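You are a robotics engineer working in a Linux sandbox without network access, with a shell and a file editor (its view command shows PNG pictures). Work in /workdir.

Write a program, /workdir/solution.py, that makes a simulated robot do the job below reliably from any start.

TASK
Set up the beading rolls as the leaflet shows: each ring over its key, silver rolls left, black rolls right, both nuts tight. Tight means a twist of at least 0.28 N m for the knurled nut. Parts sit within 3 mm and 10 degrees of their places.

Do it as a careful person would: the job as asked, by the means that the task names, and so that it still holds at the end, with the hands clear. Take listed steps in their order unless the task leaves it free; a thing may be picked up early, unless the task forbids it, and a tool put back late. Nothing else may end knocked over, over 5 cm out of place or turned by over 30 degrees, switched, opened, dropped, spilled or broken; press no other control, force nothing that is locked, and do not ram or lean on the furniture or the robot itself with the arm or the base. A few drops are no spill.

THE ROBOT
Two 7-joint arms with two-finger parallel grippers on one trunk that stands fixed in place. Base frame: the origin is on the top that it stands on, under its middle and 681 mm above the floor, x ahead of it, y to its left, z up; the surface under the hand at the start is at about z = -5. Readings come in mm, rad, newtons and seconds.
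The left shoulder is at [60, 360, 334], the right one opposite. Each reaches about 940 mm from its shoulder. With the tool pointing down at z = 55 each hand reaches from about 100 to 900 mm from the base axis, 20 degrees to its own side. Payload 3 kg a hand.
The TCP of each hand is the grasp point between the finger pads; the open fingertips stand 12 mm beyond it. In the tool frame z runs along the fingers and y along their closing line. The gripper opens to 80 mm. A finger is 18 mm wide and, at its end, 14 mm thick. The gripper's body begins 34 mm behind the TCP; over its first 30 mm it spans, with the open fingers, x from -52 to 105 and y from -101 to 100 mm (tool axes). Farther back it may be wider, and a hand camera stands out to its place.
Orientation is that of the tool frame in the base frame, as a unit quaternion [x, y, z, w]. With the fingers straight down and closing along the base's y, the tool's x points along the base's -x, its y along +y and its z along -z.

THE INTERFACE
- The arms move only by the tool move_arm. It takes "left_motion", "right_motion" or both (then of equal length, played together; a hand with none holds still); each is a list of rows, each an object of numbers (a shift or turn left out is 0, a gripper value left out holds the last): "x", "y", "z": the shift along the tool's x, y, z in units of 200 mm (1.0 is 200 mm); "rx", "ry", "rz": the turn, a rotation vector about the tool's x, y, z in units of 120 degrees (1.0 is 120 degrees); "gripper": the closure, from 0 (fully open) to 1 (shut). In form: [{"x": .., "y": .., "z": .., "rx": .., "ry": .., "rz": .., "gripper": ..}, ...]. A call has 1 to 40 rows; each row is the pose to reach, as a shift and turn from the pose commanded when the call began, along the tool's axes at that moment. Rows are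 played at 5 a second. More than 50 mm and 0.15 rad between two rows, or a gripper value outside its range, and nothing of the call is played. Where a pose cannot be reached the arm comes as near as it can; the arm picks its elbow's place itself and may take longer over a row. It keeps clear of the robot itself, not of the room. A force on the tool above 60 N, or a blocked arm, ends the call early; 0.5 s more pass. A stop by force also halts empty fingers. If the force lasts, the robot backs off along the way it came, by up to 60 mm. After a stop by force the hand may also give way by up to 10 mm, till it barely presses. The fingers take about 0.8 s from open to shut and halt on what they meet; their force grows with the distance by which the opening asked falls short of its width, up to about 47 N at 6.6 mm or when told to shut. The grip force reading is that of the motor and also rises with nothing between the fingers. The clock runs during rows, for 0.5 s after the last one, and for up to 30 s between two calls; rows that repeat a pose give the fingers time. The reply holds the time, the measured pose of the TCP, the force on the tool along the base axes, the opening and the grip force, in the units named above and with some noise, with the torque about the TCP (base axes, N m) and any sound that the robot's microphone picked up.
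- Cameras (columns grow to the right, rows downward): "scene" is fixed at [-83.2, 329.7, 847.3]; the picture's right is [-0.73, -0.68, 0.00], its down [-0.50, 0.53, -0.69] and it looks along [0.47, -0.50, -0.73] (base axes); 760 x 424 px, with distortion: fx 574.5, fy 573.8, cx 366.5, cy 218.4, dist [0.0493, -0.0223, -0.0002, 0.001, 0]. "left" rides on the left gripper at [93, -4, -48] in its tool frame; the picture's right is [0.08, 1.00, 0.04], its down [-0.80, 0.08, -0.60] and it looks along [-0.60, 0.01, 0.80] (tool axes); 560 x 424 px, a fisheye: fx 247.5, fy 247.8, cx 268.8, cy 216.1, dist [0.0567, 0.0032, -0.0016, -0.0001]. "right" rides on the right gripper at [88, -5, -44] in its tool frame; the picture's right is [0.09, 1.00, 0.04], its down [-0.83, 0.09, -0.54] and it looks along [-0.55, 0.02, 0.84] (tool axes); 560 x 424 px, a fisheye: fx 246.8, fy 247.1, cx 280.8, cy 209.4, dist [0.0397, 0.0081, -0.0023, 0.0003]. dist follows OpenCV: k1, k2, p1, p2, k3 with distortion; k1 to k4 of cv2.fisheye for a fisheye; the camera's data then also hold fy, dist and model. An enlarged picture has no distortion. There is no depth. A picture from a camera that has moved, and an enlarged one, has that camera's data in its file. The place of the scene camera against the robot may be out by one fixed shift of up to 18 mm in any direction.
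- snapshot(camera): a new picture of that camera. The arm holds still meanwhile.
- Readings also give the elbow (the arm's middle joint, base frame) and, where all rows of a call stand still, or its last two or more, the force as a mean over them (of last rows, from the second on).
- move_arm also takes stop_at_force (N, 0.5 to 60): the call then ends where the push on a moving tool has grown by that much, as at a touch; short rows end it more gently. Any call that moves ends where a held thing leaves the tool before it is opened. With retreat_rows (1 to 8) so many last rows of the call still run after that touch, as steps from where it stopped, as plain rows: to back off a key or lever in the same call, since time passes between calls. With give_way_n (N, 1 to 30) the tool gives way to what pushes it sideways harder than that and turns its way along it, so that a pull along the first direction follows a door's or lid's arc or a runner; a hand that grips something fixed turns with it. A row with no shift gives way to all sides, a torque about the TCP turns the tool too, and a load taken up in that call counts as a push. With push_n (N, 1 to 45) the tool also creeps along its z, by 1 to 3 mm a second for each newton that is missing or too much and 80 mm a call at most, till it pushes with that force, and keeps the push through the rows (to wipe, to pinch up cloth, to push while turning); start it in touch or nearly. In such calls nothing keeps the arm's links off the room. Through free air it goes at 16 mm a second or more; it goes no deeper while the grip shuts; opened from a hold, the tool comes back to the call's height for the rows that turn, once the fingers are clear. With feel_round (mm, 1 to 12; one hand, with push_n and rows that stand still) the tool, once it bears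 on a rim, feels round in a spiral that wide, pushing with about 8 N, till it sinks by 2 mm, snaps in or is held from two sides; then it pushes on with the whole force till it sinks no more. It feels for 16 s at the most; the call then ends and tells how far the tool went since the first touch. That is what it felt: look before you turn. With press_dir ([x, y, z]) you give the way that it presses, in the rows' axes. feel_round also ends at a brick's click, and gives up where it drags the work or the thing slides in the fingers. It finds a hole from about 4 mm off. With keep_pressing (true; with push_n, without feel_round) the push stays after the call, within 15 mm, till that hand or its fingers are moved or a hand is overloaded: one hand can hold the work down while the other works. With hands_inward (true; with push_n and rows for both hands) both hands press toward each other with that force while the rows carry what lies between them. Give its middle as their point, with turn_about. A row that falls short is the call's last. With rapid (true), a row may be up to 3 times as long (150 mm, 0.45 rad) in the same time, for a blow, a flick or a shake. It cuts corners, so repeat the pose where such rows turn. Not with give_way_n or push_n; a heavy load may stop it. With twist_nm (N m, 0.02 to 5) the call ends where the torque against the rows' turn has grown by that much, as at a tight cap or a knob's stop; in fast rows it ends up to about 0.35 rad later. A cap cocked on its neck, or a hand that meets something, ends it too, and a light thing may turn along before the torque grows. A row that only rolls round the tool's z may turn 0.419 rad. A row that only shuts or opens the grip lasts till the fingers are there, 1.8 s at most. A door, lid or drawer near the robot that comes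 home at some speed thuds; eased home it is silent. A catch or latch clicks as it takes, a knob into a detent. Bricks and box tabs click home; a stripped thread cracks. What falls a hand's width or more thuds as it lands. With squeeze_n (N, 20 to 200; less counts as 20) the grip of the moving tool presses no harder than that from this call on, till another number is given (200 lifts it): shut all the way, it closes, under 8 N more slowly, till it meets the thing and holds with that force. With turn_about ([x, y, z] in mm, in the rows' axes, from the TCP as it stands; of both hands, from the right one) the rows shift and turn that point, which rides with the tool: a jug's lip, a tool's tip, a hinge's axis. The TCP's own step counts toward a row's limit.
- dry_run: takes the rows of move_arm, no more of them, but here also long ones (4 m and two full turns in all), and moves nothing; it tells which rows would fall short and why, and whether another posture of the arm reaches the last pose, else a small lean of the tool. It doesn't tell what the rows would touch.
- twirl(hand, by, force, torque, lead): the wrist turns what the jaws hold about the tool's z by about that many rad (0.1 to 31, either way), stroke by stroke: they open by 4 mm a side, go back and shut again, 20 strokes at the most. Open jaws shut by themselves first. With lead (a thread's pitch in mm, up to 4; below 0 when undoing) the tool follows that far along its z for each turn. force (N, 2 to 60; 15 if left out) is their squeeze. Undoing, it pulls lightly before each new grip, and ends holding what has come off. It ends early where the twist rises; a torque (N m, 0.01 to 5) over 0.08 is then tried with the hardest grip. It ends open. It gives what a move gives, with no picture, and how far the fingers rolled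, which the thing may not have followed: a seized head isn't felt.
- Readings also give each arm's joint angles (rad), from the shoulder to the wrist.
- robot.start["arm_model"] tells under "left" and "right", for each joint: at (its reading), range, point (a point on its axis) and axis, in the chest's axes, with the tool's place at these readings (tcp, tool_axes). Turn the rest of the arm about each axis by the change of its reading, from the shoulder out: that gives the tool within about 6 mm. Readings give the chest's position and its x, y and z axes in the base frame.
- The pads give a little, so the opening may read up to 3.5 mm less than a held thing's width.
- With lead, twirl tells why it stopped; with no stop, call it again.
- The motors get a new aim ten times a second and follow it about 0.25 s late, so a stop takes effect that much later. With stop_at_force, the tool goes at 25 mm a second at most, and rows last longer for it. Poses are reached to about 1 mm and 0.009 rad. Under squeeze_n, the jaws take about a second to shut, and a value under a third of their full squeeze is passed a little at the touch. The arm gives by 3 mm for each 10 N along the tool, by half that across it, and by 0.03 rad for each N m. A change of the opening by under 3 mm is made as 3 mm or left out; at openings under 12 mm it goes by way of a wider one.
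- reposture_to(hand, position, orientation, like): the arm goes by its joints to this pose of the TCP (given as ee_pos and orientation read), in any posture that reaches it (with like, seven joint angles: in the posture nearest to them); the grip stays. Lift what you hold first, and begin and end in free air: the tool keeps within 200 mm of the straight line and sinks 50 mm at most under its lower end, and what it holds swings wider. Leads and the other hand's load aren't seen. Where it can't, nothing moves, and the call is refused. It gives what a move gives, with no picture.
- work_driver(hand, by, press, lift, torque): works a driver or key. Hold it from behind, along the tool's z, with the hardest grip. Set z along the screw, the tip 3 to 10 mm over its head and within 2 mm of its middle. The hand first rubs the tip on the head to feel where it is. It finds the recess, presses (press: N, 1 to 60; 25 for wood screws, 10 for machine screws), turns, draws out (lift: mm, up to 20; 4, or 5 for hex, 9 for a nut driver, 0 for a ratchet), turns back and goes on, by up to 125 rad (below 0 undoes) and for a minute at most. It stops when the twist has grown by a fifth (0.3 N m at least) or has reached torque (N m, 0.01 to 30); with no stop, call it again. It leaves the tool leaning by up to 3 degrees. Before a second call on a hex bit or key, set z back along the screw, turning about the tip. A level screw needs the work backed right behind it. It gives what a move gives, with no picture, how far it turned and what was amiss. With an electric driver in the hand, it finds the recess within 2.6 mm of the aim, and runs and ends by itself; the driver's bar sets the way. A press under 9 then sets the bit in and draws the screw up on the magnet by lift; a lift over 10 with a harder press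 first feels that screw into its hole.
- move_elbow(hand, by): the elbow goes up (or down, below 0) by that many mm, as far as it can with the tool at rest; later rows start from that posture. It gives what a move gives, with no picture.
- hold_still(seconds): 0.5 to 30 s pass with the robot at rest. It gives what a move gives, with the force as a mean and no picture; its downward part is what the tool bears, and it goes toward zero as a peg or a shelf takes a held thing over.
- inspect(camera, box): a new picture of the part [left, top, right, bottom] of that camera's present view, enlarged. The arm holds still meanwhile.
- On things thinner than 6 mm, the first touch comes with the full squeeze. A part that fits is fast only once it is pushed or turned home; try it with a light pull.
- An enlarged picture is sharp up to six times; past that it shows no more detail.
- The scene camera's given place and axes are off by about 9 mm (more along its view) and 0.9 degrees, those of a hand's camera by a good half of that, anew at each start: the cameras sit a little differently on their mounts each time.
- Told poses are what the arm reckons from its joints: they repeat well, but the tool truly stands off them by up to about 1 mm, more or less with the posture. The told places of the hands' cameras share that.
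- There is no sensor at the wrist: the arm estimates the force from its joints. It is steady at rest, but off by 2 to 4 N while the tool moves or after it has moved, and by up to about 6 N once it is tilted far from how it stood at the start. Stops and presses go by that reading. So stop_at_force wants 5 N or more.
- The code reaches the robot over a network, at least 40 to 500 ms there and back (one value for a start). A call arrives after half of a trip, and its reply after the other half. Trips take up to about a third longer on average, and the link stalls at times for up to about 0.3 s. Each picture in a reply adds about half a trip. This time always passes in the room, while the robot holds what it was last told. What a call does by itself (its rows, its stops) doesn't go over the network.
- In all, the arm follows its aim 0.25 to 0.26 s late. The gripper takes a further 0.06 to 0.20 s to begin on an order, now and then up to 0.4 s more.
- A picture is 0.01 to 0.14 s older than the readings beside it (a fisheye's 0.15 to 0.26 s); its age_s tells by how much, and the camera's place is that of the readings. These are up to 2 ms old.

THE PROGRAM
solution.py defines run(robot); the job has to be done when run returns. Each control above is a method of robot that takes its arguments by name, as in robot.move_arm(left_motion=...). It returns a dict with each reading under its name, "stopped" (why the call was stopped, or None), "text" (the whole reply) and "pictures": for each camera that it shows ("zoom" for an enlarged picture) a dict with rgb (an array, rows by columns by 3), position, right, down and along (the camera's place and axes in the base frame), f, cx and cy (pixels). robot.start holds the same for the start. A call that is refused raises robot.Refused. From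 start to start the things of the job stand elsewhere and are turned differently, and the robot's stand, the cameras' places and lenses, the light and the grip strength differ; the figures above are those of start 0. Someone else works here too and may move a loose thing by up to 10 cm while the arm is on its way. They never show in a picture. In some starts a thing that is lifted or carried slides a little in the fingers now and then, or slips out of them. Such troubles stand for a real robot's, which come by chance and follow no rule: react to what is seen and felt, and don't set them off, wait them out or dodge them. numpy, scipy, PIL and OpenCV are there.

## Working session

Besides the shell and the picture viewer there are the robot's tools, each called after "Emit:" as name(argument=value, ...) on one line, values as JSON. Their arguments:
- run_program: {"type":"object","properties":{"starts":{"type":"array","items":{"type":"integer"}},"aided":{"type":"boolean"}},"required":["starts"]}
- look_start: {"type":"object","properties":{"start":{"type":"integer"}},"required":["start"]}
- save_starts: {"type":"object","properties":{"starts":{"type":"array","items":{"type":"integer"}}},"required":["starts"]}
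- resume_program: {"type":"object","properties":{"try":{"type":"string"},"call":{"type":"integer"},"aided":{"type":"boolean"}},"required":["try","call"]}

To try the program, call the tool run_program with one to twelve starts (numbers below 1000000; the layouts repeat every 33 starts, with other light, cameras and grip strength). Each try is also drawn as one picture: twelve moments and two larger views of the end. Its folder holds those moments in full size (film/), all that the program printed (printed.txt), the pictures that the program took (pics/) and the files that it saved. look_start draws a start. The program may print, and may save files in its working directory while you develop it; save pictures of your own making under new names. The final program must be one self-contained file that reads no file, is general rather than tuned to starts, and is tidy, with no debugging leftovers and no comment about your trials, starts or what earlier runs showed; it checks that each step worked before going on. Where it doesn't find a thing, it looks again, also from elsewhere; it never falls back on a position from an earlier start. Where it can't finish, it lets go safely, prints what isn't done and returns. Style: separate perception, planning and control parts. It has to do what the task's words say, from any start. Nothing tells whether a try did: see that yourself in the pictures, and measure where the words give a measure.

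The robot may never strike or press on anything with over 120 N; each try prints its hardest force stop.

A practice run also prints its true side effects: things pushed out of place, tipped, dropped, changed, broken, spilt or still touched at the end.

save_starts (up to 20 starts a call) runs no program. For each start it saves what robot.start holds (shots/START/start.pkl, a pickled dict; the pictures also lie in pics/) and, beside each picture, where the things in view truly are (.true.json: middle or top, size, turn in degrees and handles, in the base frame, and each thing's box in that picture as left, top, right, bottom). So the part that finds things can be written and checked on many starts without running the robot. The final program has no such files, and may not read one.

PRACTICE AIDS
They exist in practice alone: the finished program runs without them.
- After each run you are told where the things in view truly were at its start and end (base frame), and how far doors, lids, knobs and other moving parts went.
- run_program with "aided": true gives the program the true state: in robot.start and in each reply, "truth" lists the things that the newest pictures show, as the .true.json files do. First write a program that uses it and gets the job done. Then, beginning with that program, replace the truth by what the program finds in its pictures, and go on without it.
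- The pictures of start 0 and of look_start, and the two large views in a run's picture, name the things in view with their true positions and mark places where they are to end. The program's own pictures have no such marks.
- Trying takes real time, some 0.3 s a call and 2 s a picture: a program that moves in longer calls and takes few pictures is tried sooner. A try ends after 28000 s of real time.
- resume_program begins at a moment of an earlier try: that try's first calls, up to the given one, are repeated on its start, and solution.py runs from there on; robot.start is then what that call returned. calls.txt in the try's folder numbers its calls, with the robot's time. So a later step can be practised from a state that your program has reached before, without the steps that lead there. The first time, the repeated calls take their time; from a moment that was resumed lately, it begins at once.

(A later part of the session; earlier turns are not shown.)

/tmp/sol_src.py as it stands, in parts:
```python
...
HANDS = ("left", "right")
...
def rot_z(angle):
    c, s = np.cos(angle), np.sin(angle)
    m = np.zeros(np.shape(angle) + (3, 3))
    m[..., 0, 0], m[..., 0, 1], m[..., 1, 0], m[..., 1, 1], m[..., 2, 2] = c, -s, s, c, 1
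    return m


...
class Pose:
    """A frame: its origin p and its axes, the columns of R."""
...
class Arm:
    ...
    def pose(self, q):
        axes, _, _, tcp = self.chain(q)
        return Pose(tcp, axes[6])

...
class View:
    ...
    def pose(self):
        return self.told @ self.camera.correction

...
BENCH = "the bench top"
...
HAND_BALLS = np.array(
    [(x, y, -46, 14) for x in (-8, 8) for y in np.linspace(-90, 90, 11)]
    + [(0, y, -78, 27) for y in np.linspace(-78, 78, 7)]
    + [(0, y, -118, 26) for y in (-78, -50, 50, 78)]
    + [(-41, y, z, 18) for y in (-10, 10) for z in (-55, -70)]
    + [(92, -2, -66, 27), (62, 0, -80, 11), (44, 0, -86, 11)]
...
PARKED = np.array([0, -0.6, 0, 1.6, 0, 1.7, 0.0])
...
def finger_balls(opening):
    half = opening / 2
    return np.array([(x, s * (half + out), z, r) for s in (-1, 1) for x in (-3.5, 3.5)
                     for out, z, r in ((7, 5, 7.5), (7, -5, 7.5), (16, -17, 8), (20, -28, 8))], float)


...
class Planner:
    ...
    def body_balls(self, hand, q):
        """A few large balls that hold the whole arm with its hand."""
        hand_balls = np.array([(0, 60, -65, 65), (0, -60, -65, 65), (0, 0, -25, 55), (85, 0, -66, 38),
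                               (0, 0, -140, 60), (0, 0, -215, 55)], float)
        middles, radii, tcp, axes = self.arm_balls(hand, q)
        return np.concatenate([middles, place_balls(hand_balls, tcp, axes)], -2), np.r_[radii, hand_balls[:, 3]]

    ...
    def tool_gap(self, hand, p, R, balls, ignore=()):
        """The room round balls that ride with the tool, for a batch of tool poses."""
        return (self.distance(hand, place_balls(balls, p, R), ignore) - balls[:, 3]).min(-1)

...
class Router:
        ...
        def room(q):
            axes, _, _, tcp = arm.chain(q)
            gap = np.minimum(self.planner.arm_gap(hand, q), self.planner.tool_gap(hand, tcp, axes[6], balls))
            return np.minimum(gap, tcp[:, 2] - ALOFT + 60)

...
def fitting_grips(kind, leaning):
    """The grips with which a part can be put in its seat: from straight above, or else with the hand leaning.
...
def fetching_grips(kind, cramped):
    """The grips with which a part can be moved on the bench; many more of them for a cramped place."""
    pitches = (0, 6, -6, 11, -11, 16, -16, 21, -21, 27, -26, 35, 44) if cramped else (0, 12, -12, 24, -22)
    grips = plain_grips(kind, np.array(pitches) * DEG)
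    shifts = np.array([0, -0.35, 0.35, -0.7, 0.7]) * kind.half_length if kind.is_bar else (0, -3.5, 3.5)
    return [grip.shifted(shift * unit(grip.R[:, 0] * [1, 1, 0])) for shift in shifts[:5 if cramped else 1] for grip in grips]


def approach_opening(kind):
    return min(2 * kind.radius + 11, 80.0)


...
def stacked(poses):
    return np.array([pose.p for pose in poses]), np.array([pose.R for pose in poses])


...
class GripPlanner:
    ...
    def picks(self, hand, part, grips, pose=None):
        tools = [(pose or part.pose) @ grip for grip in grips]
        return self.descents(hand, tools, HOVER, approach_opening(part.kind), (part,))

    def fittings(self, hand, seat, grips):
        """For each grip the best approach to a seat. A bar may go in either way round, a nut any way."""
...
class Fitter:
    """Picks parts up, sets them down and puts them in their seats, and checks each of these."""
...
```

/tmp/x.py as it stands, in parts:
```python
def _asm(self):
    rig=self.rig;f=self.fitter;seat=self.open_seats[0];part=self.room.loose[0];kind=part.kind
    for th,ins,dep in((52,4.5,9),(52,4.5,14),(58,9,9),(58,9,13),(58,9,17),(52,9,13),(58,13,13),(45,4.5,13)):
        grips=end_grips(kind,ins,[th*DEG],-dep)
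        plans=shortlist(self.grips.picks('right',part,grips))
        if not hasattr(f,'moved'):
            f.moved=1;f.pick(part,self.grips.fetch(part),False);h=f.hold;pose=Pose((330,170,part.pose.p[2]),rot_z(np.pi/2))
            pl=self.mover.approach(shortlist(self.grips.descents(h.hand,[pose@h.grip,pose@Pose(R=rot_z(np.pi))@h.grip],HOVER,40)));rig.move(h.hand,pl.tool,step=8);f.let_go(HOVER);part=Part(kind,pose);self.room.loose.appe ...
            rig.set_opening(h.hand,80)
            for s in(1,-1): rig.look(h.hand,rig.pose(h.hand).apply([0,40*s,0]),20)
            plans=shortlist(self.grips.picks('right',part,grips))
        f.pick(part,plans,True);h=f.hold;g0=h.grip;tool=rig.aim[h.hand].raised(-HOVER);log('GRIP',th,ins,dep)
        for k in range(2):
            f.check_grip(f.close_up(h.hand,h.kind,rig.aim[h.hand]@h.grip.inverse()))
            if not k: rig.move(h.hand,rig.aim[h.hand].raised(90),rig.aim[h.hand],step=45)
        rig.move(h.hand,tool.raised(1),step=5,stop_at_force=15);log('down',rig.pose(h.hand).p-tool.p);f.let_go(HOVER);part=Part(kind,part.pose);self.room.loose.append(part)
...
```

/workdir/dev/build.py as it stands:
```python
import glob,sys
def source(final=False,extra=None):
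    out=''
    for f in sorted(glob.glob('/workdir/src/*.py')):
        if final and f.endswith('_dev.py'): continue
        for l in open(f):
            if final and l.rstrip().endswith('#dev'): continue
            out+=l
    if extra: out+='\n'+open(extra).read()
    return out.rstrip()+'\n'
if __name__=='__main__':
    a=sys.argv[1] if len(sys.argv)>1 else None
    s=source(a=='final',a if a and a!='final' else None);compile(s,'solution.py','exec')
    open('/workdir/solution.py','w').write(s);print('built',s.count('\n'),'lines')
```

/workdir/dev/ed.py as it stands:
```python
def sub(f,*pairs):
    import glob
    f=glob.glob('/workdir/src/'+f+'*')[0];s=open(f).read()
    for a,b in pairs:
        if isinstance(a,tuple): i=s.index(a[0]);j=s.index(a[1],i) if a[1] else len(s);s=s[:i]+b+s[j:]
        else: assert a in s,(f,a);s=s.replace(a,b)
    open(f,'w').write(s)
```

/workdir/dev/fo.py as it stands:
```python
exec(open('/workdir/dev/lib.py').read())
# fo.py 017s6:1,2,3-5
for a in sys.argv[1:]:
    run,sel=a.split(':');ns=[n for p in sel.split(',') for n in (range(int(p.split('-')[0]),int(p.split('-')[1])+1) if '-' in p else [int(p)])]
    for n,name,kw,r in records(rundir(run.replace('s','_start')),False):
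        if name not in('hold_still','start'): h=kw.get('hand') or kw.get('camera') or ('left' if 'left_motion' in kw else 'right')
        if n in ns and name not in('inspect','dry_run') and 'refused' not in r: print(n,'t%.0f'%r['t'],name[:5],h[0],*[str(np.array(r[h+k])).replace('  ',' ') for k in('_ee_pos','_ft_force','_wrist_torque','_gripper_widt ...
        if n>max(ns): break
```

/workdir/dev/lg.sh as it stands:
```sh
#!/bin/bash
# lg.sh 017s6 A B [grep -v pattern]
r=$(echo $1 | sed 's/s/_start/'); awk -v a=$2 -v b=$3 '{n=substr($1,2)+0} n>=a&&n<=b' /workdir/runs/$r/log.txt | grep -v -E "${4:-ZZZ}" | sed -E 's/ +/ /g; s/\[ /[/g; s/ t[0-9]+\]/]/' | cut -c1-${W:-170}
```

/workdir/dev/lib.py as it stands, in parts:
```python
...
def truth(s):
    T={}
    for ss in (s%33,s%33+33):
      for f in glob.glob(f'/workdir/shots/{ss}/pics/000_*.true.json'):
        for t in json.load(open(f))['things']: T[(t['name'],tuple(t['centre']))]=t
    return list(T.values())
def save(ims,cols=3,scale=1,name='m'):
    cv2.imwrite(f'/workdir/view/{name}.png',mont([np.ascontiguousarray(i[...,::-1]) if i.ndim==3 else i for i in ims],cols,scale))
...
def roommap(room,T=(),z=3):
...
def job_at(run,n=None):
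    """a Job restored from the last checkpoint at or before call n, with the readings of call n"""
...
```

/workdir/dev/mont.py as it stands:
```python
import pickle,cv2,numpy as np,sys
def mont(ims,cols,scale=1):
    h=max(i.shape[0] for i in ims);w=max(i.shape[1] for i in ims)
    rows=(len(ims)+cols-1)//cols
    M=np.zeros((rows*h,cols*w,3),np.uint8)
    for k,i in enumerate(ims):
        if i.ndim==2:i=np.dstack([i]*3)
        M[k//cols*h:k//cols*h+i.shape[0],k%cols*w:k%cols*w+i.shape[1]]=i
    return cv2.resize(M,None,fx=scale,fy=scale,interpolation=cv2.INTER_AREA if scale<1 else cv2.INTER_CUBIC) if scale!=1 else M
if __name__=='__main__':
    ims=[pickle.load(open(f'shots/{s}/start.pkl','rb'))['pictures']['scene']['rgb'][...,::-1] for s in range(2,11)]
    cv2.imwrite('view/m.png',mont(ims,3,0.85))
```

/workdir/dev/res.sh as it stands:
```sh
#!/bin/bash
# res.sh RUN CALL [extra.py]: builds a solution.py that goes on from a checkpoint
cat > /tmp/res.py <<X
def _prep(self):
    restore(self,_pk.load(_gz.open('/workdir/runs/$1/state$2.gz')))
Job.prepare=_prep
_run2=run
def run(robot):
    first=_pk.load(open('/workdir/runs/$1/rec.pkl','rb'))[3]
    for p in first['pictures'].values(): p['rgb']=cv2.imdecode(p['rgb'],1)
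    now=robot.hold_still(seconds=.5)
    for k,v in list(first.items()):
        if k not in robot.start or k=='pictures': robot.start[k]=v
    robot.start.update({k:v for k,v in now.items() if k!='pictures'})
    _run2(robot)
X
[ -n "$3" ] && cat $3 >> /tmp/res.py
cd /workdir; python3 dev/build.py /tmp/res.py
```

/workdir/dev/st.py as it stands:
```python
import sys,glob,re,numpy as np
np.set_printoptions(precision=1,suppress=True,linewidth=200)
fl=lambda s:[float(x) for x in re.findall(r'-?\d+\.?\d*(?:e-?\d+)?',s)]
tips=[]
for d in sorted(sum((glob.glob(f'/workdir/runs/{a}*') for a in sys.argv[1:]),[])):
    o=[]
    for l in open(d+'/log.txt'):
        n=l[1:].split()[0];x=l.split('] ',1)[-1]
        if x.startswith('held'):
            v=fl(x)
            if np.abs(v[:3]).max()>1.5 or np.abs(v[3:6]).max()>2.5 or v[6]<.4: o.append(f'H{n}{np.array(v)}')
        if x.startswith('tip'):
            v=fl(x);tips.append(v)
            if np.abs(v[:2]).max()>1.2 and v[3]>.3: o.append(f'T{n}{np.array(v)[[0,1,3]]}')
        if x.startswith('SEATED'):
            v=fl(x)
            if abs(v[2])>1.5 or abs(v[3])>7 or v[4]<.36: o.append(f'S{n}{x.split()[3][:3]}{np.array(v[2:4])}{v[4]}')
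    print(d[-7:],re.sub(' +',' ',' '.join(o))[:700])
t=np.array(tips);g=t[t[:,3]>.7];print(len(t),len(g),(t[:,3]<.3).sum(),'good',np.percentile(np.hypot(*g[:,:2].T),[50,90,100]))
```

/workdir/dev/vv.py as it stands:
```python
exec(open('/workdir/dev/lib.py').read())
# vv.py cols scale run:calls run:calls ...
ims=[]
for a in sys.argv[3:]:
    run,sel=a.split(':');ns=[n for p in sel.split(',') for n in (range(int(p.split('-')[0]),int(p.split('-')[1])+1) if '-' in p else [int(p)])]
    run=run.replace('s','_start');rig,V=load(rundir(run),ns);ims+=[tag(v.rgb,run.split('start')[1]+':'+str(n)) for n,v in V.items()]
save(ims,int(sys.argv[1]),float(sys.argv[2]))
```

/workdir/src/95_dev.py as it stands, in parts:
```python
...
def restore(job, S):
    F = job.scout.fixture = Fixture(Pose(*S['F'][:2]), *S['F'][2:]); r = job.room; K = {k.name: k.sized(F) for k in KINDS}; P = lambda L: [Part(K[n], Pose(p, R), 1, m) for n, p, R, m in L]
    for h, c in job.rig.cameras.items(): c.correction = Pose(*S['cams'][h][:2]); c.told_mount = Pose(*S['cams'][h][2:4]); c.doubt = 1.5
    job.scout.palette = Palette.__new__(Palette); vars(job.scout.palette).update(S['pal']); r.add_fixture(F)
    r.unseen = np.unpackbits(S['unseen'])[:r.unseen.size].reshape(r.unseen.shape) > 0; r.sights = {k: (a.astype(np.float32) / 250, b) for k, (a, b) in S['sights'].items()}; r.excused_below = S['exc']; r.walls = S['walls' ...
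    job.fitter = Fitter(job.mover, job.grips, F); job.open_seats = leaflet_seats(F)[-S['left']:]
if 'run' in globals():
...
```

View /workdir/view/m.png

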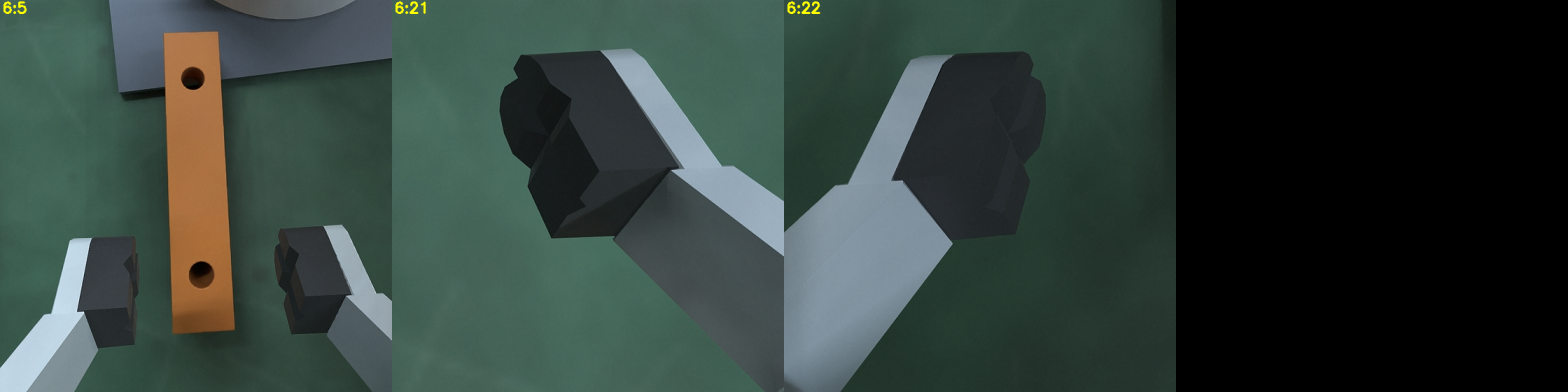

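```bash
cd /workdir && cat > /tmp/e.py <<'X'
exec(open('/workdir/dev/ed.py').read())
sub('95',('''    job.fitter = Fitter(''','''    for h in HANDS: job.mover.planner.resting[h] = job.mover.planner.body_balls(h, PARKED)
    job.fitter = Fitter('''))
X
python3 /tmp/e.py; sed -i 's/in((52,4.5,9),.*/in((52,4.5,9),(52,4.5,9),(52,7,10),(54,7,7),(49,3,14),(52,12,10),(52,4.5,9)):/; /s in(1,-1): rig.look/d' /tmp/x.py; dev/res.sh 017_start6 532 /tmp/x.py
```

```text
built 2379 lines
```

Emit:
resume_program(try="017_start6", call=532)

```text
start 6: the program ran to its end; ended at 1441 s after 21 calls; force stops 0; side effects: none; picture: runs/020_start6/film.png
truly, at the start (base frame, mm): long spacer middle [364.0, -557.0, 8.0], turned -142.0 degrees; triple ridged roll middle [317.0, -287.0, 8.0], turned -9.0 degrees; short spacer middle [393.0, 70.0, 3.0], turned 71.0 degrees; twin ridged roll middle [412.0, -315.0, 10.0], turned 39.0 degrees; brass bush middle [429.0, -497.0, 3.0], turned 27.0 degrees; long spacer middle [205.0, 183.0, 8.0], turned 55.0 degrees; triple grooved roll middle [560.0, 144.0, 8.0], turned 151.0 degrees; short spacer middle [205.0, -86.0, 3.0], turned 62.0 degrees; twin grooved roll middle [218.0, -477.0, 10.0], turned 49.0 degrees; brass bush middle [466.0, 164.0, 3.0], turned 7.0 degrees; steady bridge middle [108.0, -218.0, 3.0], turned -94.0 degrees; rim guide middle [200.0, 293.0, 10.0], turned -5.0 degrees; knurled nut middle [120.0, -38.0, 4.0], turned -13.0 degrees; knurled nut middle [395.0, -428.0, 4.0], turned 0.0 degrees; deionised water jug middle [568.0, -621.0, 138.0], turned 23.0 degrees; leaflet middle [622.0, -132.0, 130.0], turned -89.0 degrees
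truly, at the end (base frame, mm): triple ridged roll middle [332.0, -73.0, 57.0], turned -94.0 degrees; short spacer middle [333.0, -73.0, 78.0], turned -90.0 degrees; twin ridged roll middle [332.0, -73.0, 101.0], turned -90.0 degrees; brass bush middle [332.0, -153.0, 125.0], turned -90.0 degrees; long spacer middle [332.0, -73.0, 30.0], turned -91.0 degrees; triple grooved roll middle [333.0, -153.0, 57.0], turned -89.0 degrees; twin grooved roll middle [332.0, -153.0, 101.0], turned -91.0 degrees; brass bush middle [333.0, -73.0, 125.0], turned -90.0 degrees; steady bridge middle [334.0, -113.0, 141.0], turned 90.0 degrees; rim guide middle [331.0, 168.0, 10.0], turned 90.0 degrees; knurled nut middle [333.0, -153.0, 158.0], turned 152.0 degrees; knurled nut middle [333.0, -72.0, 158.0], turned 130.0 degrees
Not done: rim guide - no arm gets there
```

```bash
cd /workdir && dev/lg.sh 020s6 0 300 "way |hop |approach|measure|grasp"
```

```text
[20] real 27.44 cpu 1.41
```

```bash
cd /workdir && dev/lg.sh 020s6 0 300 | tail -7; cat > /tmp/a.py <<'X'
exec(open('/workdir/dev/lib.py').read())
ims=[]
for run in '017_start6','017_start9','017_start11':
    job=job_at(run);G=job.grips;part=job.room.loose[0];seat=job.open_seats[0];print(run,job.room.loose[0].pose.p,len(job.room.loose),job.scout.fixture.sizes)
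    if run[-1]=='6': part.pose=Pose((330,170,part.pose.p[2]),rot_z(np.pi/2))
    for h in HANDS:
        for name,grips in (('fit',fitting_grips(part.kind,0)),('fetch',fetching_grips(part.kind,1))):
            p,R=stacked([part.pose@g for g in grips])
            a=G.planner.tool_gap(h,p,R,finger_balls(approach_opening(part.kind)),(BENCH,part));b=G.planner.tool_gap(h,p,R,HAND_BALLS,(BENCH,part))
            print(h,name,a.max(),b.max(),min(x.cost for x in G.picks(h,part,grips)),[round(x.cost,1) for x in G.fittings(h,seat,grips)] if name=='fit' else '')
    ims.append(roommap(job.room,truth(int(run.split('start')[1])),3))
save(ims,2,1)
X
python3 /tmp/a.py
```

```text
[6] way right 37 [[396, -360, 769], [396, 28, 656], [259, 249, 196], [200, 293, 92]] off 0.04 [0.56 0.99 0.88 1.65 -0.44 0.9 -1.56]
[9] measure rim guide [0.39 0.58 -0.4 ] dz -0.4 dyaw -0.08 q 0.93
[11] grasp -0.46
[12] approach right [330. 170. 22.01] cost 0.38 [0.72 0.72 0.49 1.7 -0.5 1.21 -3.27]
[14] way right 18 [[200, 293, 92], [200, 293, 92], [330, 170, 92], [330, 170, 92]] off 0.01 [0.39 0.95 0.94 1.67 -0.86 1.4 -3.07]
[20] way right 12 [[330, 170, 92], [330, 170, 217], [334, 154, 296], [338, 136, 440]] off 0.0 [0.21 0.52 1.23 1.4 -0.54 1.91 -3.32]
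[20] real 27.44 cpu 1.41
017_start6 [200.03 292.9   25.41] 1 [1.12 1.12 1.02]
left fit 135.0806427001953 50.835243225097656 1.706722273837234 [np.float64(1.8), np.float64(1.8)]
left fetch 173.46763077172932 120.19209289550781 0.27165854337301243 
right fit 128.69956626796932 50.835243225097656 inf [np.float64(0.2), np.float64(0.2)]
right fetch 162.32313476007758 114.11619567871094 0.12637857609357322 
017_start9 [ 45.61 192.97  28.79] 1 [1.11 1.11 1.06]
left fit 40.002171485584455 -14.82073964436254 inf [np.float64(0.4), np.float64(0.4)]
left fetch 36.53289684289953 -10.205178560022574 inf 
right fit 16.002171485584455 -38.82073964436254 inf [np.float64(1.6), np.float64(1.6)]
right fetch 12.532896842899532 -34.205178560022574 inf 
017_start11 [ 534.97 -193.24   26.84] 1 [1.02 1.02 1.08]
left fit 35.72956295038786 -12.626651287078857 inf [np.float64(1.9), np.float64(1.9)]
left fetch 40.29843521118164 -14.0 inf 
right fit 35.72956295038786 -12.626651287078857 inf [np.float64(0.2), np.float64(0.2)]
right fetch 40.29843521118164 -14.0 inf 
```

View /workdir/view/m.png

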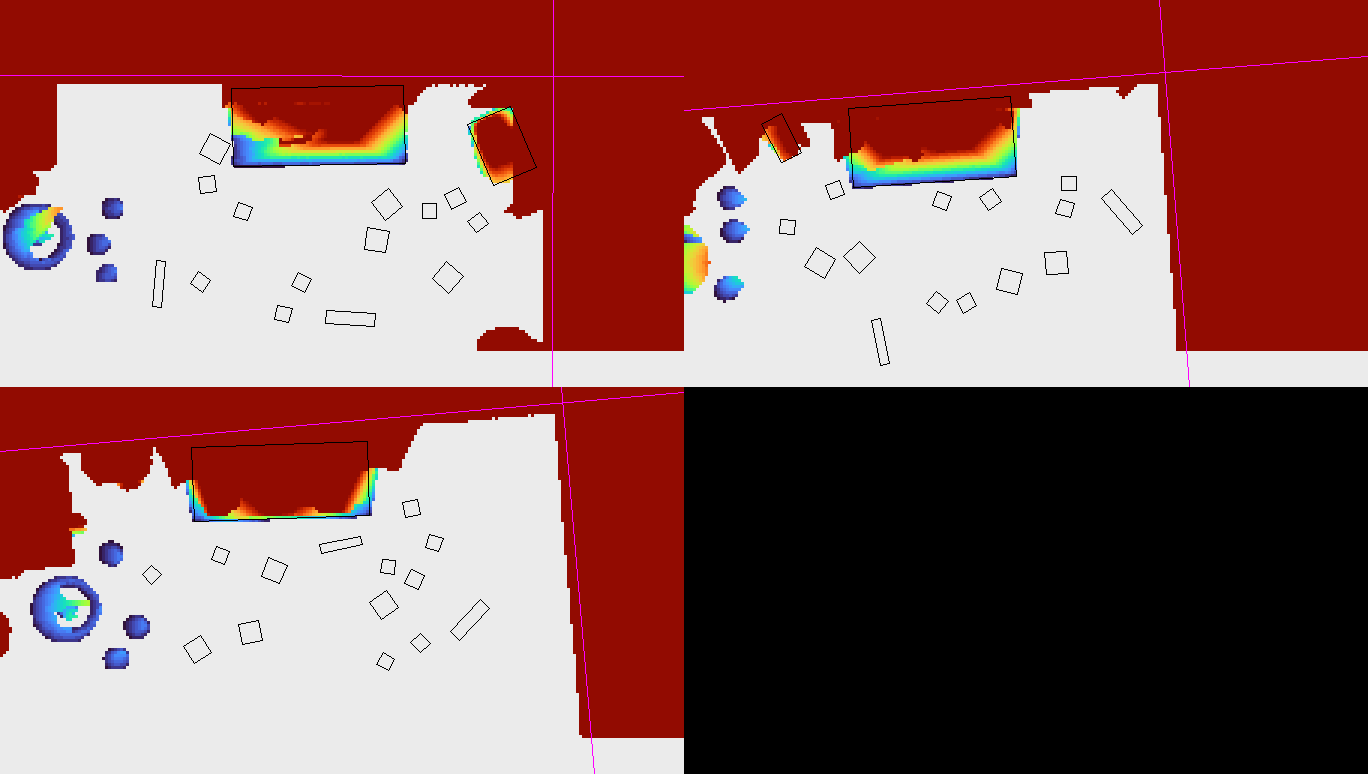

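```bash
cd /workdir && sed -i "s/shortlist(self.grips.picks('right',part,grips))/shortlist(self.grips.picks('right',part,grips)+self.grips.picks('left',part,grips))/; s/Pose((330,170,part.pose.p\[2\]),rot_z(np.pi\/2))/Pose((400,170,part.pose.p[2]),rot_z(-.5))/" /tmp/x.py; dev/res.sh 017_start6 532 /tmp/x.py
```

```text
built 2379 lines
```

Emit:
resume_program(try="017_start6", call=532)

```text
start 6: the program ran to its end; ended at 1467 s after 50 calls; force stops 0; side effects: none; picture: runs/021_start6/film.png
truly, at the start (base frame, mm): long spacer middle [364.0, -557.0, 8.0], turned -142.0 degrees; triple ridged roll middle [317.0, -287.0, 8.0], turned -9.0 degrees; short spacer middle [393.0, 70.0, 3.0], turned 71.0 degrees; twin ridged roll middle [412.0, -315.0, 10.0], turned 39.0 degrees; brass bush middle [429.0, -497.0, 3.0], turned 27.0 degrees; long spacer middle [205.0, 183.0, 8.0], turned 55.0 degrees; triple grooved roll middle [560.0, 144.0, 8.0], turned 151.0 degrees; short spacer middle [205.0, -86.0, 3.0], turned 62.0 degrees; twin grooved roll middle [218.0, -477.0, 10.0], turned 49.0 degrees; brass bush middle [466.0, 164.0, 3.0], turned 7.0 degrees; steady bridge middle [108.0, -218.0, 3.0], turned -94.0 degrees; rim guide middle [200.0, 293.0, 10.0], turned -5.0 degrees; knurled nut middle [120.0, -38.0, 4.0], turned -13.0 degrees; knurled nut middle [395.0, -428.0, 4.0], turned 0.0 degrees; deionised water jug middle [568.0, -621.0, 138.0], turned 23.0 degrees; leaflet middle [622.0, -132.0, 130.0], turned -89.0 degrees
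truly, at the end (base frame, mm): triple ridged roll middle [332.0, -73.0, 57.0], turned -94.0 degrees; short spacer middle [333.0, -73.0, 78.0], turned -90.0 degrees; twin ridged roll middle [332.0, -73.0, 101.0], turned -90.0 degrees; brass bush middle [332.0, -153.0, 125.0], turned -90.0 degrees; long spacer middle [332.0, -73.0, 30.0], turned -91.0 degrees; triple grooved roll middle [333.0, -153.0, 57.0], turned -89.0 degrees; twin grooved roll middle [332.0, -153.0, 101.0], turned -91.0 degrees; brass bush middle [333.0, -73.0, 125.0], turned -90.0 degrees; steady bridge middle [334.0, -113.0, 141.0], turned 90.0 degrees; rim guide middle [399.0, 171.0, 10.0], turned -29.0 degrees; knurled nut middle [333.0, -153.0, 158.0], turned 152.0 degrees; knurled nut middle [333.0, -72.0, 158.0], turned 130.0 degrees; leaflet middle [620.0, -134.0, 131.0], turned -89.0 degrees
Not done: rim guide - no arm gets there
```

```bash
cd /workdir && dev/lg.sh 021s6 0 300 "way |hop |approach|measure|grasp"; dev/lg.sh 017s7 339 480 "way |hop |BLOCK" | uniq -w 45 | cut -c1-150 | head -50
```

```text
[24] dry_run {'right hand would fall short': "row 21 (row 21: the arm would meet the robot's body; short by 4.0 mm and 0.0 rad; no clear posture reaches the last pose fro
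[25] dry_run {'right hand would fall short': "row 20 (row 20: the arm would meet the robot's body; short by 4.0 mm and 0.0 rad; no clear posture reaches the last pose fro
[26] dry_run {'right hand would fall short': "row 21 (row 21: the arm would meet the robot's body; short by 4.0 mm and 0.0 rad; no clear posture reaches the last pose fro
[27] dry_run {'right hand would fall short': "row 21 (row 21: the arm would meet the robot's body; short by 4.0 mm and 0.0 rad; no clear posture reaches the last pose fro
[28] dry_run {'right hand would fall short': "row 21 (row 21: the arm would meet the robot's body; short by 4.0 mm and 0.0 rad; no clear posture reaches the last pose fro
[32] dry_run {'right hand would fall short': "row 15 (row 15: the arm would meet the robot's body; short by 4.0 mm and 0.0 rad; no clear posture reaches the last pose fro
[33] dry_run {'right hand would fall short': "row 15 (row 15: the arm would meet the robot's body; short by 4.0 mm and 0.0 rad; no clear posture reaches the last pose fro
[34] dry_run {'right hand would fall short': "row 14 (row 14: the arm would meet the robot's body; short by 4.0 mm and 0.0 rad; no clear posture reaches the last pose fro
[35] dry_run {'right hand would fall short': "row 14 (row 14: the arm would meet the robot's body; short by 4.0 mm and 0.0 rad; no clear posture reaches the last pose fro
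[36] dry_run {'right hand would fall short': "row 14 (row 14: the arm would meet the robot's body; short by 4.0 mm and 0.0 rad; no clear posture reaches the last pose fro
[37] dry_run {'right hand would fall short': "row 14 (row 14: the arm would meet the robot's body; short by 4.0 mm and 0.0 rad; no clear posture reaches the last pose fro
[39] dry_run {'right hand would fall short': "row 18 (row 18: the arm would meet the robot's body; short by 4.0 mm and 0.0 rad; no clear posture reaches the last pose fro
[40] dry_run {'right hand would fall short': "row 14 (row 14: the arm would meet the robot's body; short by 4.0 mm and 0.0 rad; no clear posture reaches the last pose fro
[41] dry_run {'right hand would fall short': "row 14 (row 14: the arm would meet the robot's body; short by 4.0 mm and 0.0 rad; no clear posture reaches the last pose fro
[42] dry_run {'right hand would fall short': "row 14 (row 14: the arm would meet the robot's body; short by 4.0 mm and 0.0 rad; no clear posture reaches the last pose fro
[43] dry_run {'right hand would fall short': "row 14 (row 14: the arm would meet the robot's body; short by 4.0 mm and 0.0 rad; no clear posture reaches the last pose fro
[44] dry_run {'right hand would fall short': "row 14 (row 14: the arm would meet the robot's body; short by 4.0 mm and 0.0 rad; no clear posture reaches the last pose fro
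[45] dry_run {'right hand would fall short': "row 17 (row 17: the arm would meet the robot's body; short by 4.0 mm and 0.0 rad; no clear posture reaches the last pose fro
[46] dry_run {'right hand would fall short': "row 14 (row 14: the arm would meet the robot's body; short by 4.0 mm and 0.0 rad; no clear posture reaches the last pose fro
[47] dry_run {'right hand would fall short': "row 14 (row 14: the arm would meet the robot's body; short by 4.0 mm and 0.0 rad; no clear posture reaches the last pose fro
[48] dry_run {'right hand would fall short': "row 14 (row 14: the arm would meet the robot's body; short by 4.0 mm and 0.0 rad; no clear posture reaches the last pose fro
[49] dry_run {'right hand would fall short': "row 14 (row 14: the arm would meet the robot's body; short by 4.0 mm and 0.0 rad; no clear posture reaches the last pose fro
[49] BLOCKED <run_path>.Blocked: the right arm found no way
[49] real 46.78 cpu 3.28
[339] SEATED steady bridge [0.03 -0.46 0.34] 0.05 q 0.55
[339] === SEAT left knurled nut cpu 42.0
[339] approach left [85.15 -73.88 14.87] cost 3.32 [-0.03 1.25 1.34 2.36 -1.08 1.15 -1.55]
[344] measure knurled nut [1.59 -0.07 0.37] dz 0.37 dyaw 0.0 q 0.85
[346] grasp -36.9
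[348] TROUBLE Trouble('the fingers did not get it')
[348] approach right [47.21 184.23 15.37] cost 4.73 [0.25 1.06 1.05 2.26 -1.9 0.3 -2.5 ]
[362] measure knurled nut [0.61 0.41 0.48] dz 0.48 dyaw 0.0 q 0.55
[364] grasp -0.9
[365] approach right [380. -180. 15.37] cost 1.34 [0.64 0.21 0.04 2.54 -0.62 0.91 -0.38]
[368] move_arm {'right hand out of reach, approached as far as the arm can': 'row 2 (row 2: the arm would meet the other arm; short by 16.0 mm and 0.0
[369] move_arm {'right hand out of reach, approached as far as the arm can': 'row 1 (row 1: the arm would meet the other arm; short by 21.0 mm and 0.0
[369] approach right [380. -180. 15.37] cost 1.62 [0.17 0.14 0.17 2.67 0.97 0.72 0.51]
[370] move_arm {'right hand out of reach, approached as far as the arm can': 'row 1 (row 1: the arm would meet the other arm; short by 14.0 mm and 0.0
[371] move_arm {'right hand out of reach, approached as far as the arm can': 'row 1 (row 1: the arm would meet the other arm; short by 16.0 mm and 0.0
[372] move_arm {'right hand out of reach, approached as far as the arm can': 'row 1 (row 1: the arm would meet the other arm; short by 18.0 mm and 0.0
[373] move_arm {'right hand out of reach, approached as far as the arm can': 'row 1 (row 1: the arm would meet the other arm; short by 21.0 mm and 0.0
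[373] approach right [320. -140. 15.37] cost 1.95 [0.4 0.2 0.16 2.55 0.35 0.95 0.28]
[374] move_arm {'right hand out of reach, approached as far as the arm can': 'row 1 (row 1: the arm would meet the other arm; short by 15.0 mm and 0.0
[375] move_arm {'right hand out of reach, approached as far as the arm can': 'row 1 (row 1: the arm would meet the other arm; short by 16.0 mm and 0.0
[376] move_arm {'right hand out of reach, approached as far as the arm can': 'row 1 (row 1: the arm would meet the other arm; short by 18.0 mm and 0.0
[377] move_arm {'right hand out of reach, approached as far as the arm can': 'row 1 (row 1: the arm would meet the other arm; short by 21.0 mm and 0.0
[377] approach right [380. -180. 15.37] cost 2.54 [-0.43 0.17 1.01 2.76 -1.62 0.67 -0.54]
[378] move_arm {'right hand out of reach, approached as far as the arm can': 'row 1 (row 1: the arm would meet the other arm; short by 15.0 mm and 0.0
[379] dry_run {'right hand would fall short': 'row 1, 2, 3, 4, 5, 6, 7, 8, 9, 10, 11, 12 (row 1: the arm would meet the other arm; short by 26.0 mm an
[380] move_arm {'right hand out of reach, approached as far as the arm can': 'row 1 (row 1: the arm would meet the other arm; short by 16.0 mm and 0.0
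[381] move_arm {'right hand out of reach, approached as far as the arm can': 'row 1 (row 1: the arm would meet the other arm; short by 18.0 mm and 0.0
[382] move_arm {'right hand out of reach, approached as far as the arm can': 'row 1 (row 1: the arm would meet the other arm; short by 21.0 mm and 0.0
[382] TROUBLE Blocked('no arm gets there')
[382] approach right [380. -180. 15.37] cost 1.46 [1.16 0.23 -0.46 2.55 -0.48 0.85 -0.47]
[383] move_arm {'right hand out of reach, approached as far as the arm can': 'row 1 (row 1: the arm would meet the other arm; short by 15.0 mm and 0.0
[384] move_arm {'right hand out of reach, approached as far as the arm can': 'row 1 (row 1: the arm would meet the other arm; short by 16.0 mm and 0.0
[385] move_arm {'right hand out of reach, approached as far as the arm can': 'row 1 (row 1: the arm would meet the other arm; short by 18.0 mm and 0.0
[386] move_arm {'right hand out of reach, approached as far as the arm can': 'row 1 (row 1: the arm would meet the other arm; short by 21.0 mm and 0.0
[386] approach right [380. -180. 15.37] cost 1.85 [0.74 0.16 -0.39 2.66 1.05 0.79 0.47]
[387] move_arm {'right hand out of reach, approached as far as the arm can': 'row 1 (row 1: the arm would meet the other arm; short by 15.0 mm and 0.0
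[388] move_arm {'right hand out of reach, approached as far as the arm can': 'row 1 (row 1: the arm would meet the other arm; short by 16.0 mm and 0.0
[389] move_arm {'right hand out of reach, approached as far as the arm can': 'row 1 (row 1: the arm would meet the other arm; short by 18.0 mm and 0.0
[390] move_arm {'right hand out of reach, approached as far as the arm can': 'row 1 (row 1: the arm would meet the other arm; short by 21.0 mm and 0.0
[390] approach right [380. -180. 15.37] cost 1.88 [0.11 0.31 0.49 2.42 -0.44 1.07 -0.09]
[391] move_arm {'right hand out of reach, approached as far as the arm can': 'row 1 (row 1: the arm would meet the other arm; short by 15.0 mm and 0.0
[392] move_arm {'right hand out of reach, approached as far as the arm can': 'row 1 (row 1: the arm would meet the other arm; short by 16.0 mm and 0.0
[393] move_arm {'right hand out of reach, approached as far as the arm can': 'row 1 (row 1: the arm would meet the other arm; short by 18.0 mm and 0.0
[394] move_arm {'right hand out of reach, approached as far as the arm can': 'row 1 (row 1: the arm would meet the other arm; short by 21.0 mm and 0.0
[394] approach right [320. -140. 15.37] cost 1.9 [-0.25 0.18 0.74 2.68 0.59 0.76 0.51]
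[395] move_arm {'right hand out of reach, approached as far as the arm can': 'row 1 (row 1: the arm would meet the other arm; short by 15.0 mm and 0.0
[396] move_arm {'right hand out of reach, approached as far as the arm can': 'row 1 (row 1: the arm would meet the other arm; short by 16.0 mm and 0.0
[397] move_arm {'right hand out of reach, approached as far as the arm can': 'row 1 (row 1: the arm would meet the other arm; short by 18.0 mm and 0.0
[398] move_arm {'right hand out of reach, approached as far as the arm can': 'row 1 (row 1: the arm would meet the other arm; short by 21.0 mm and 0.0
[398] TROUBLE Blocked('no arm gets there')
```

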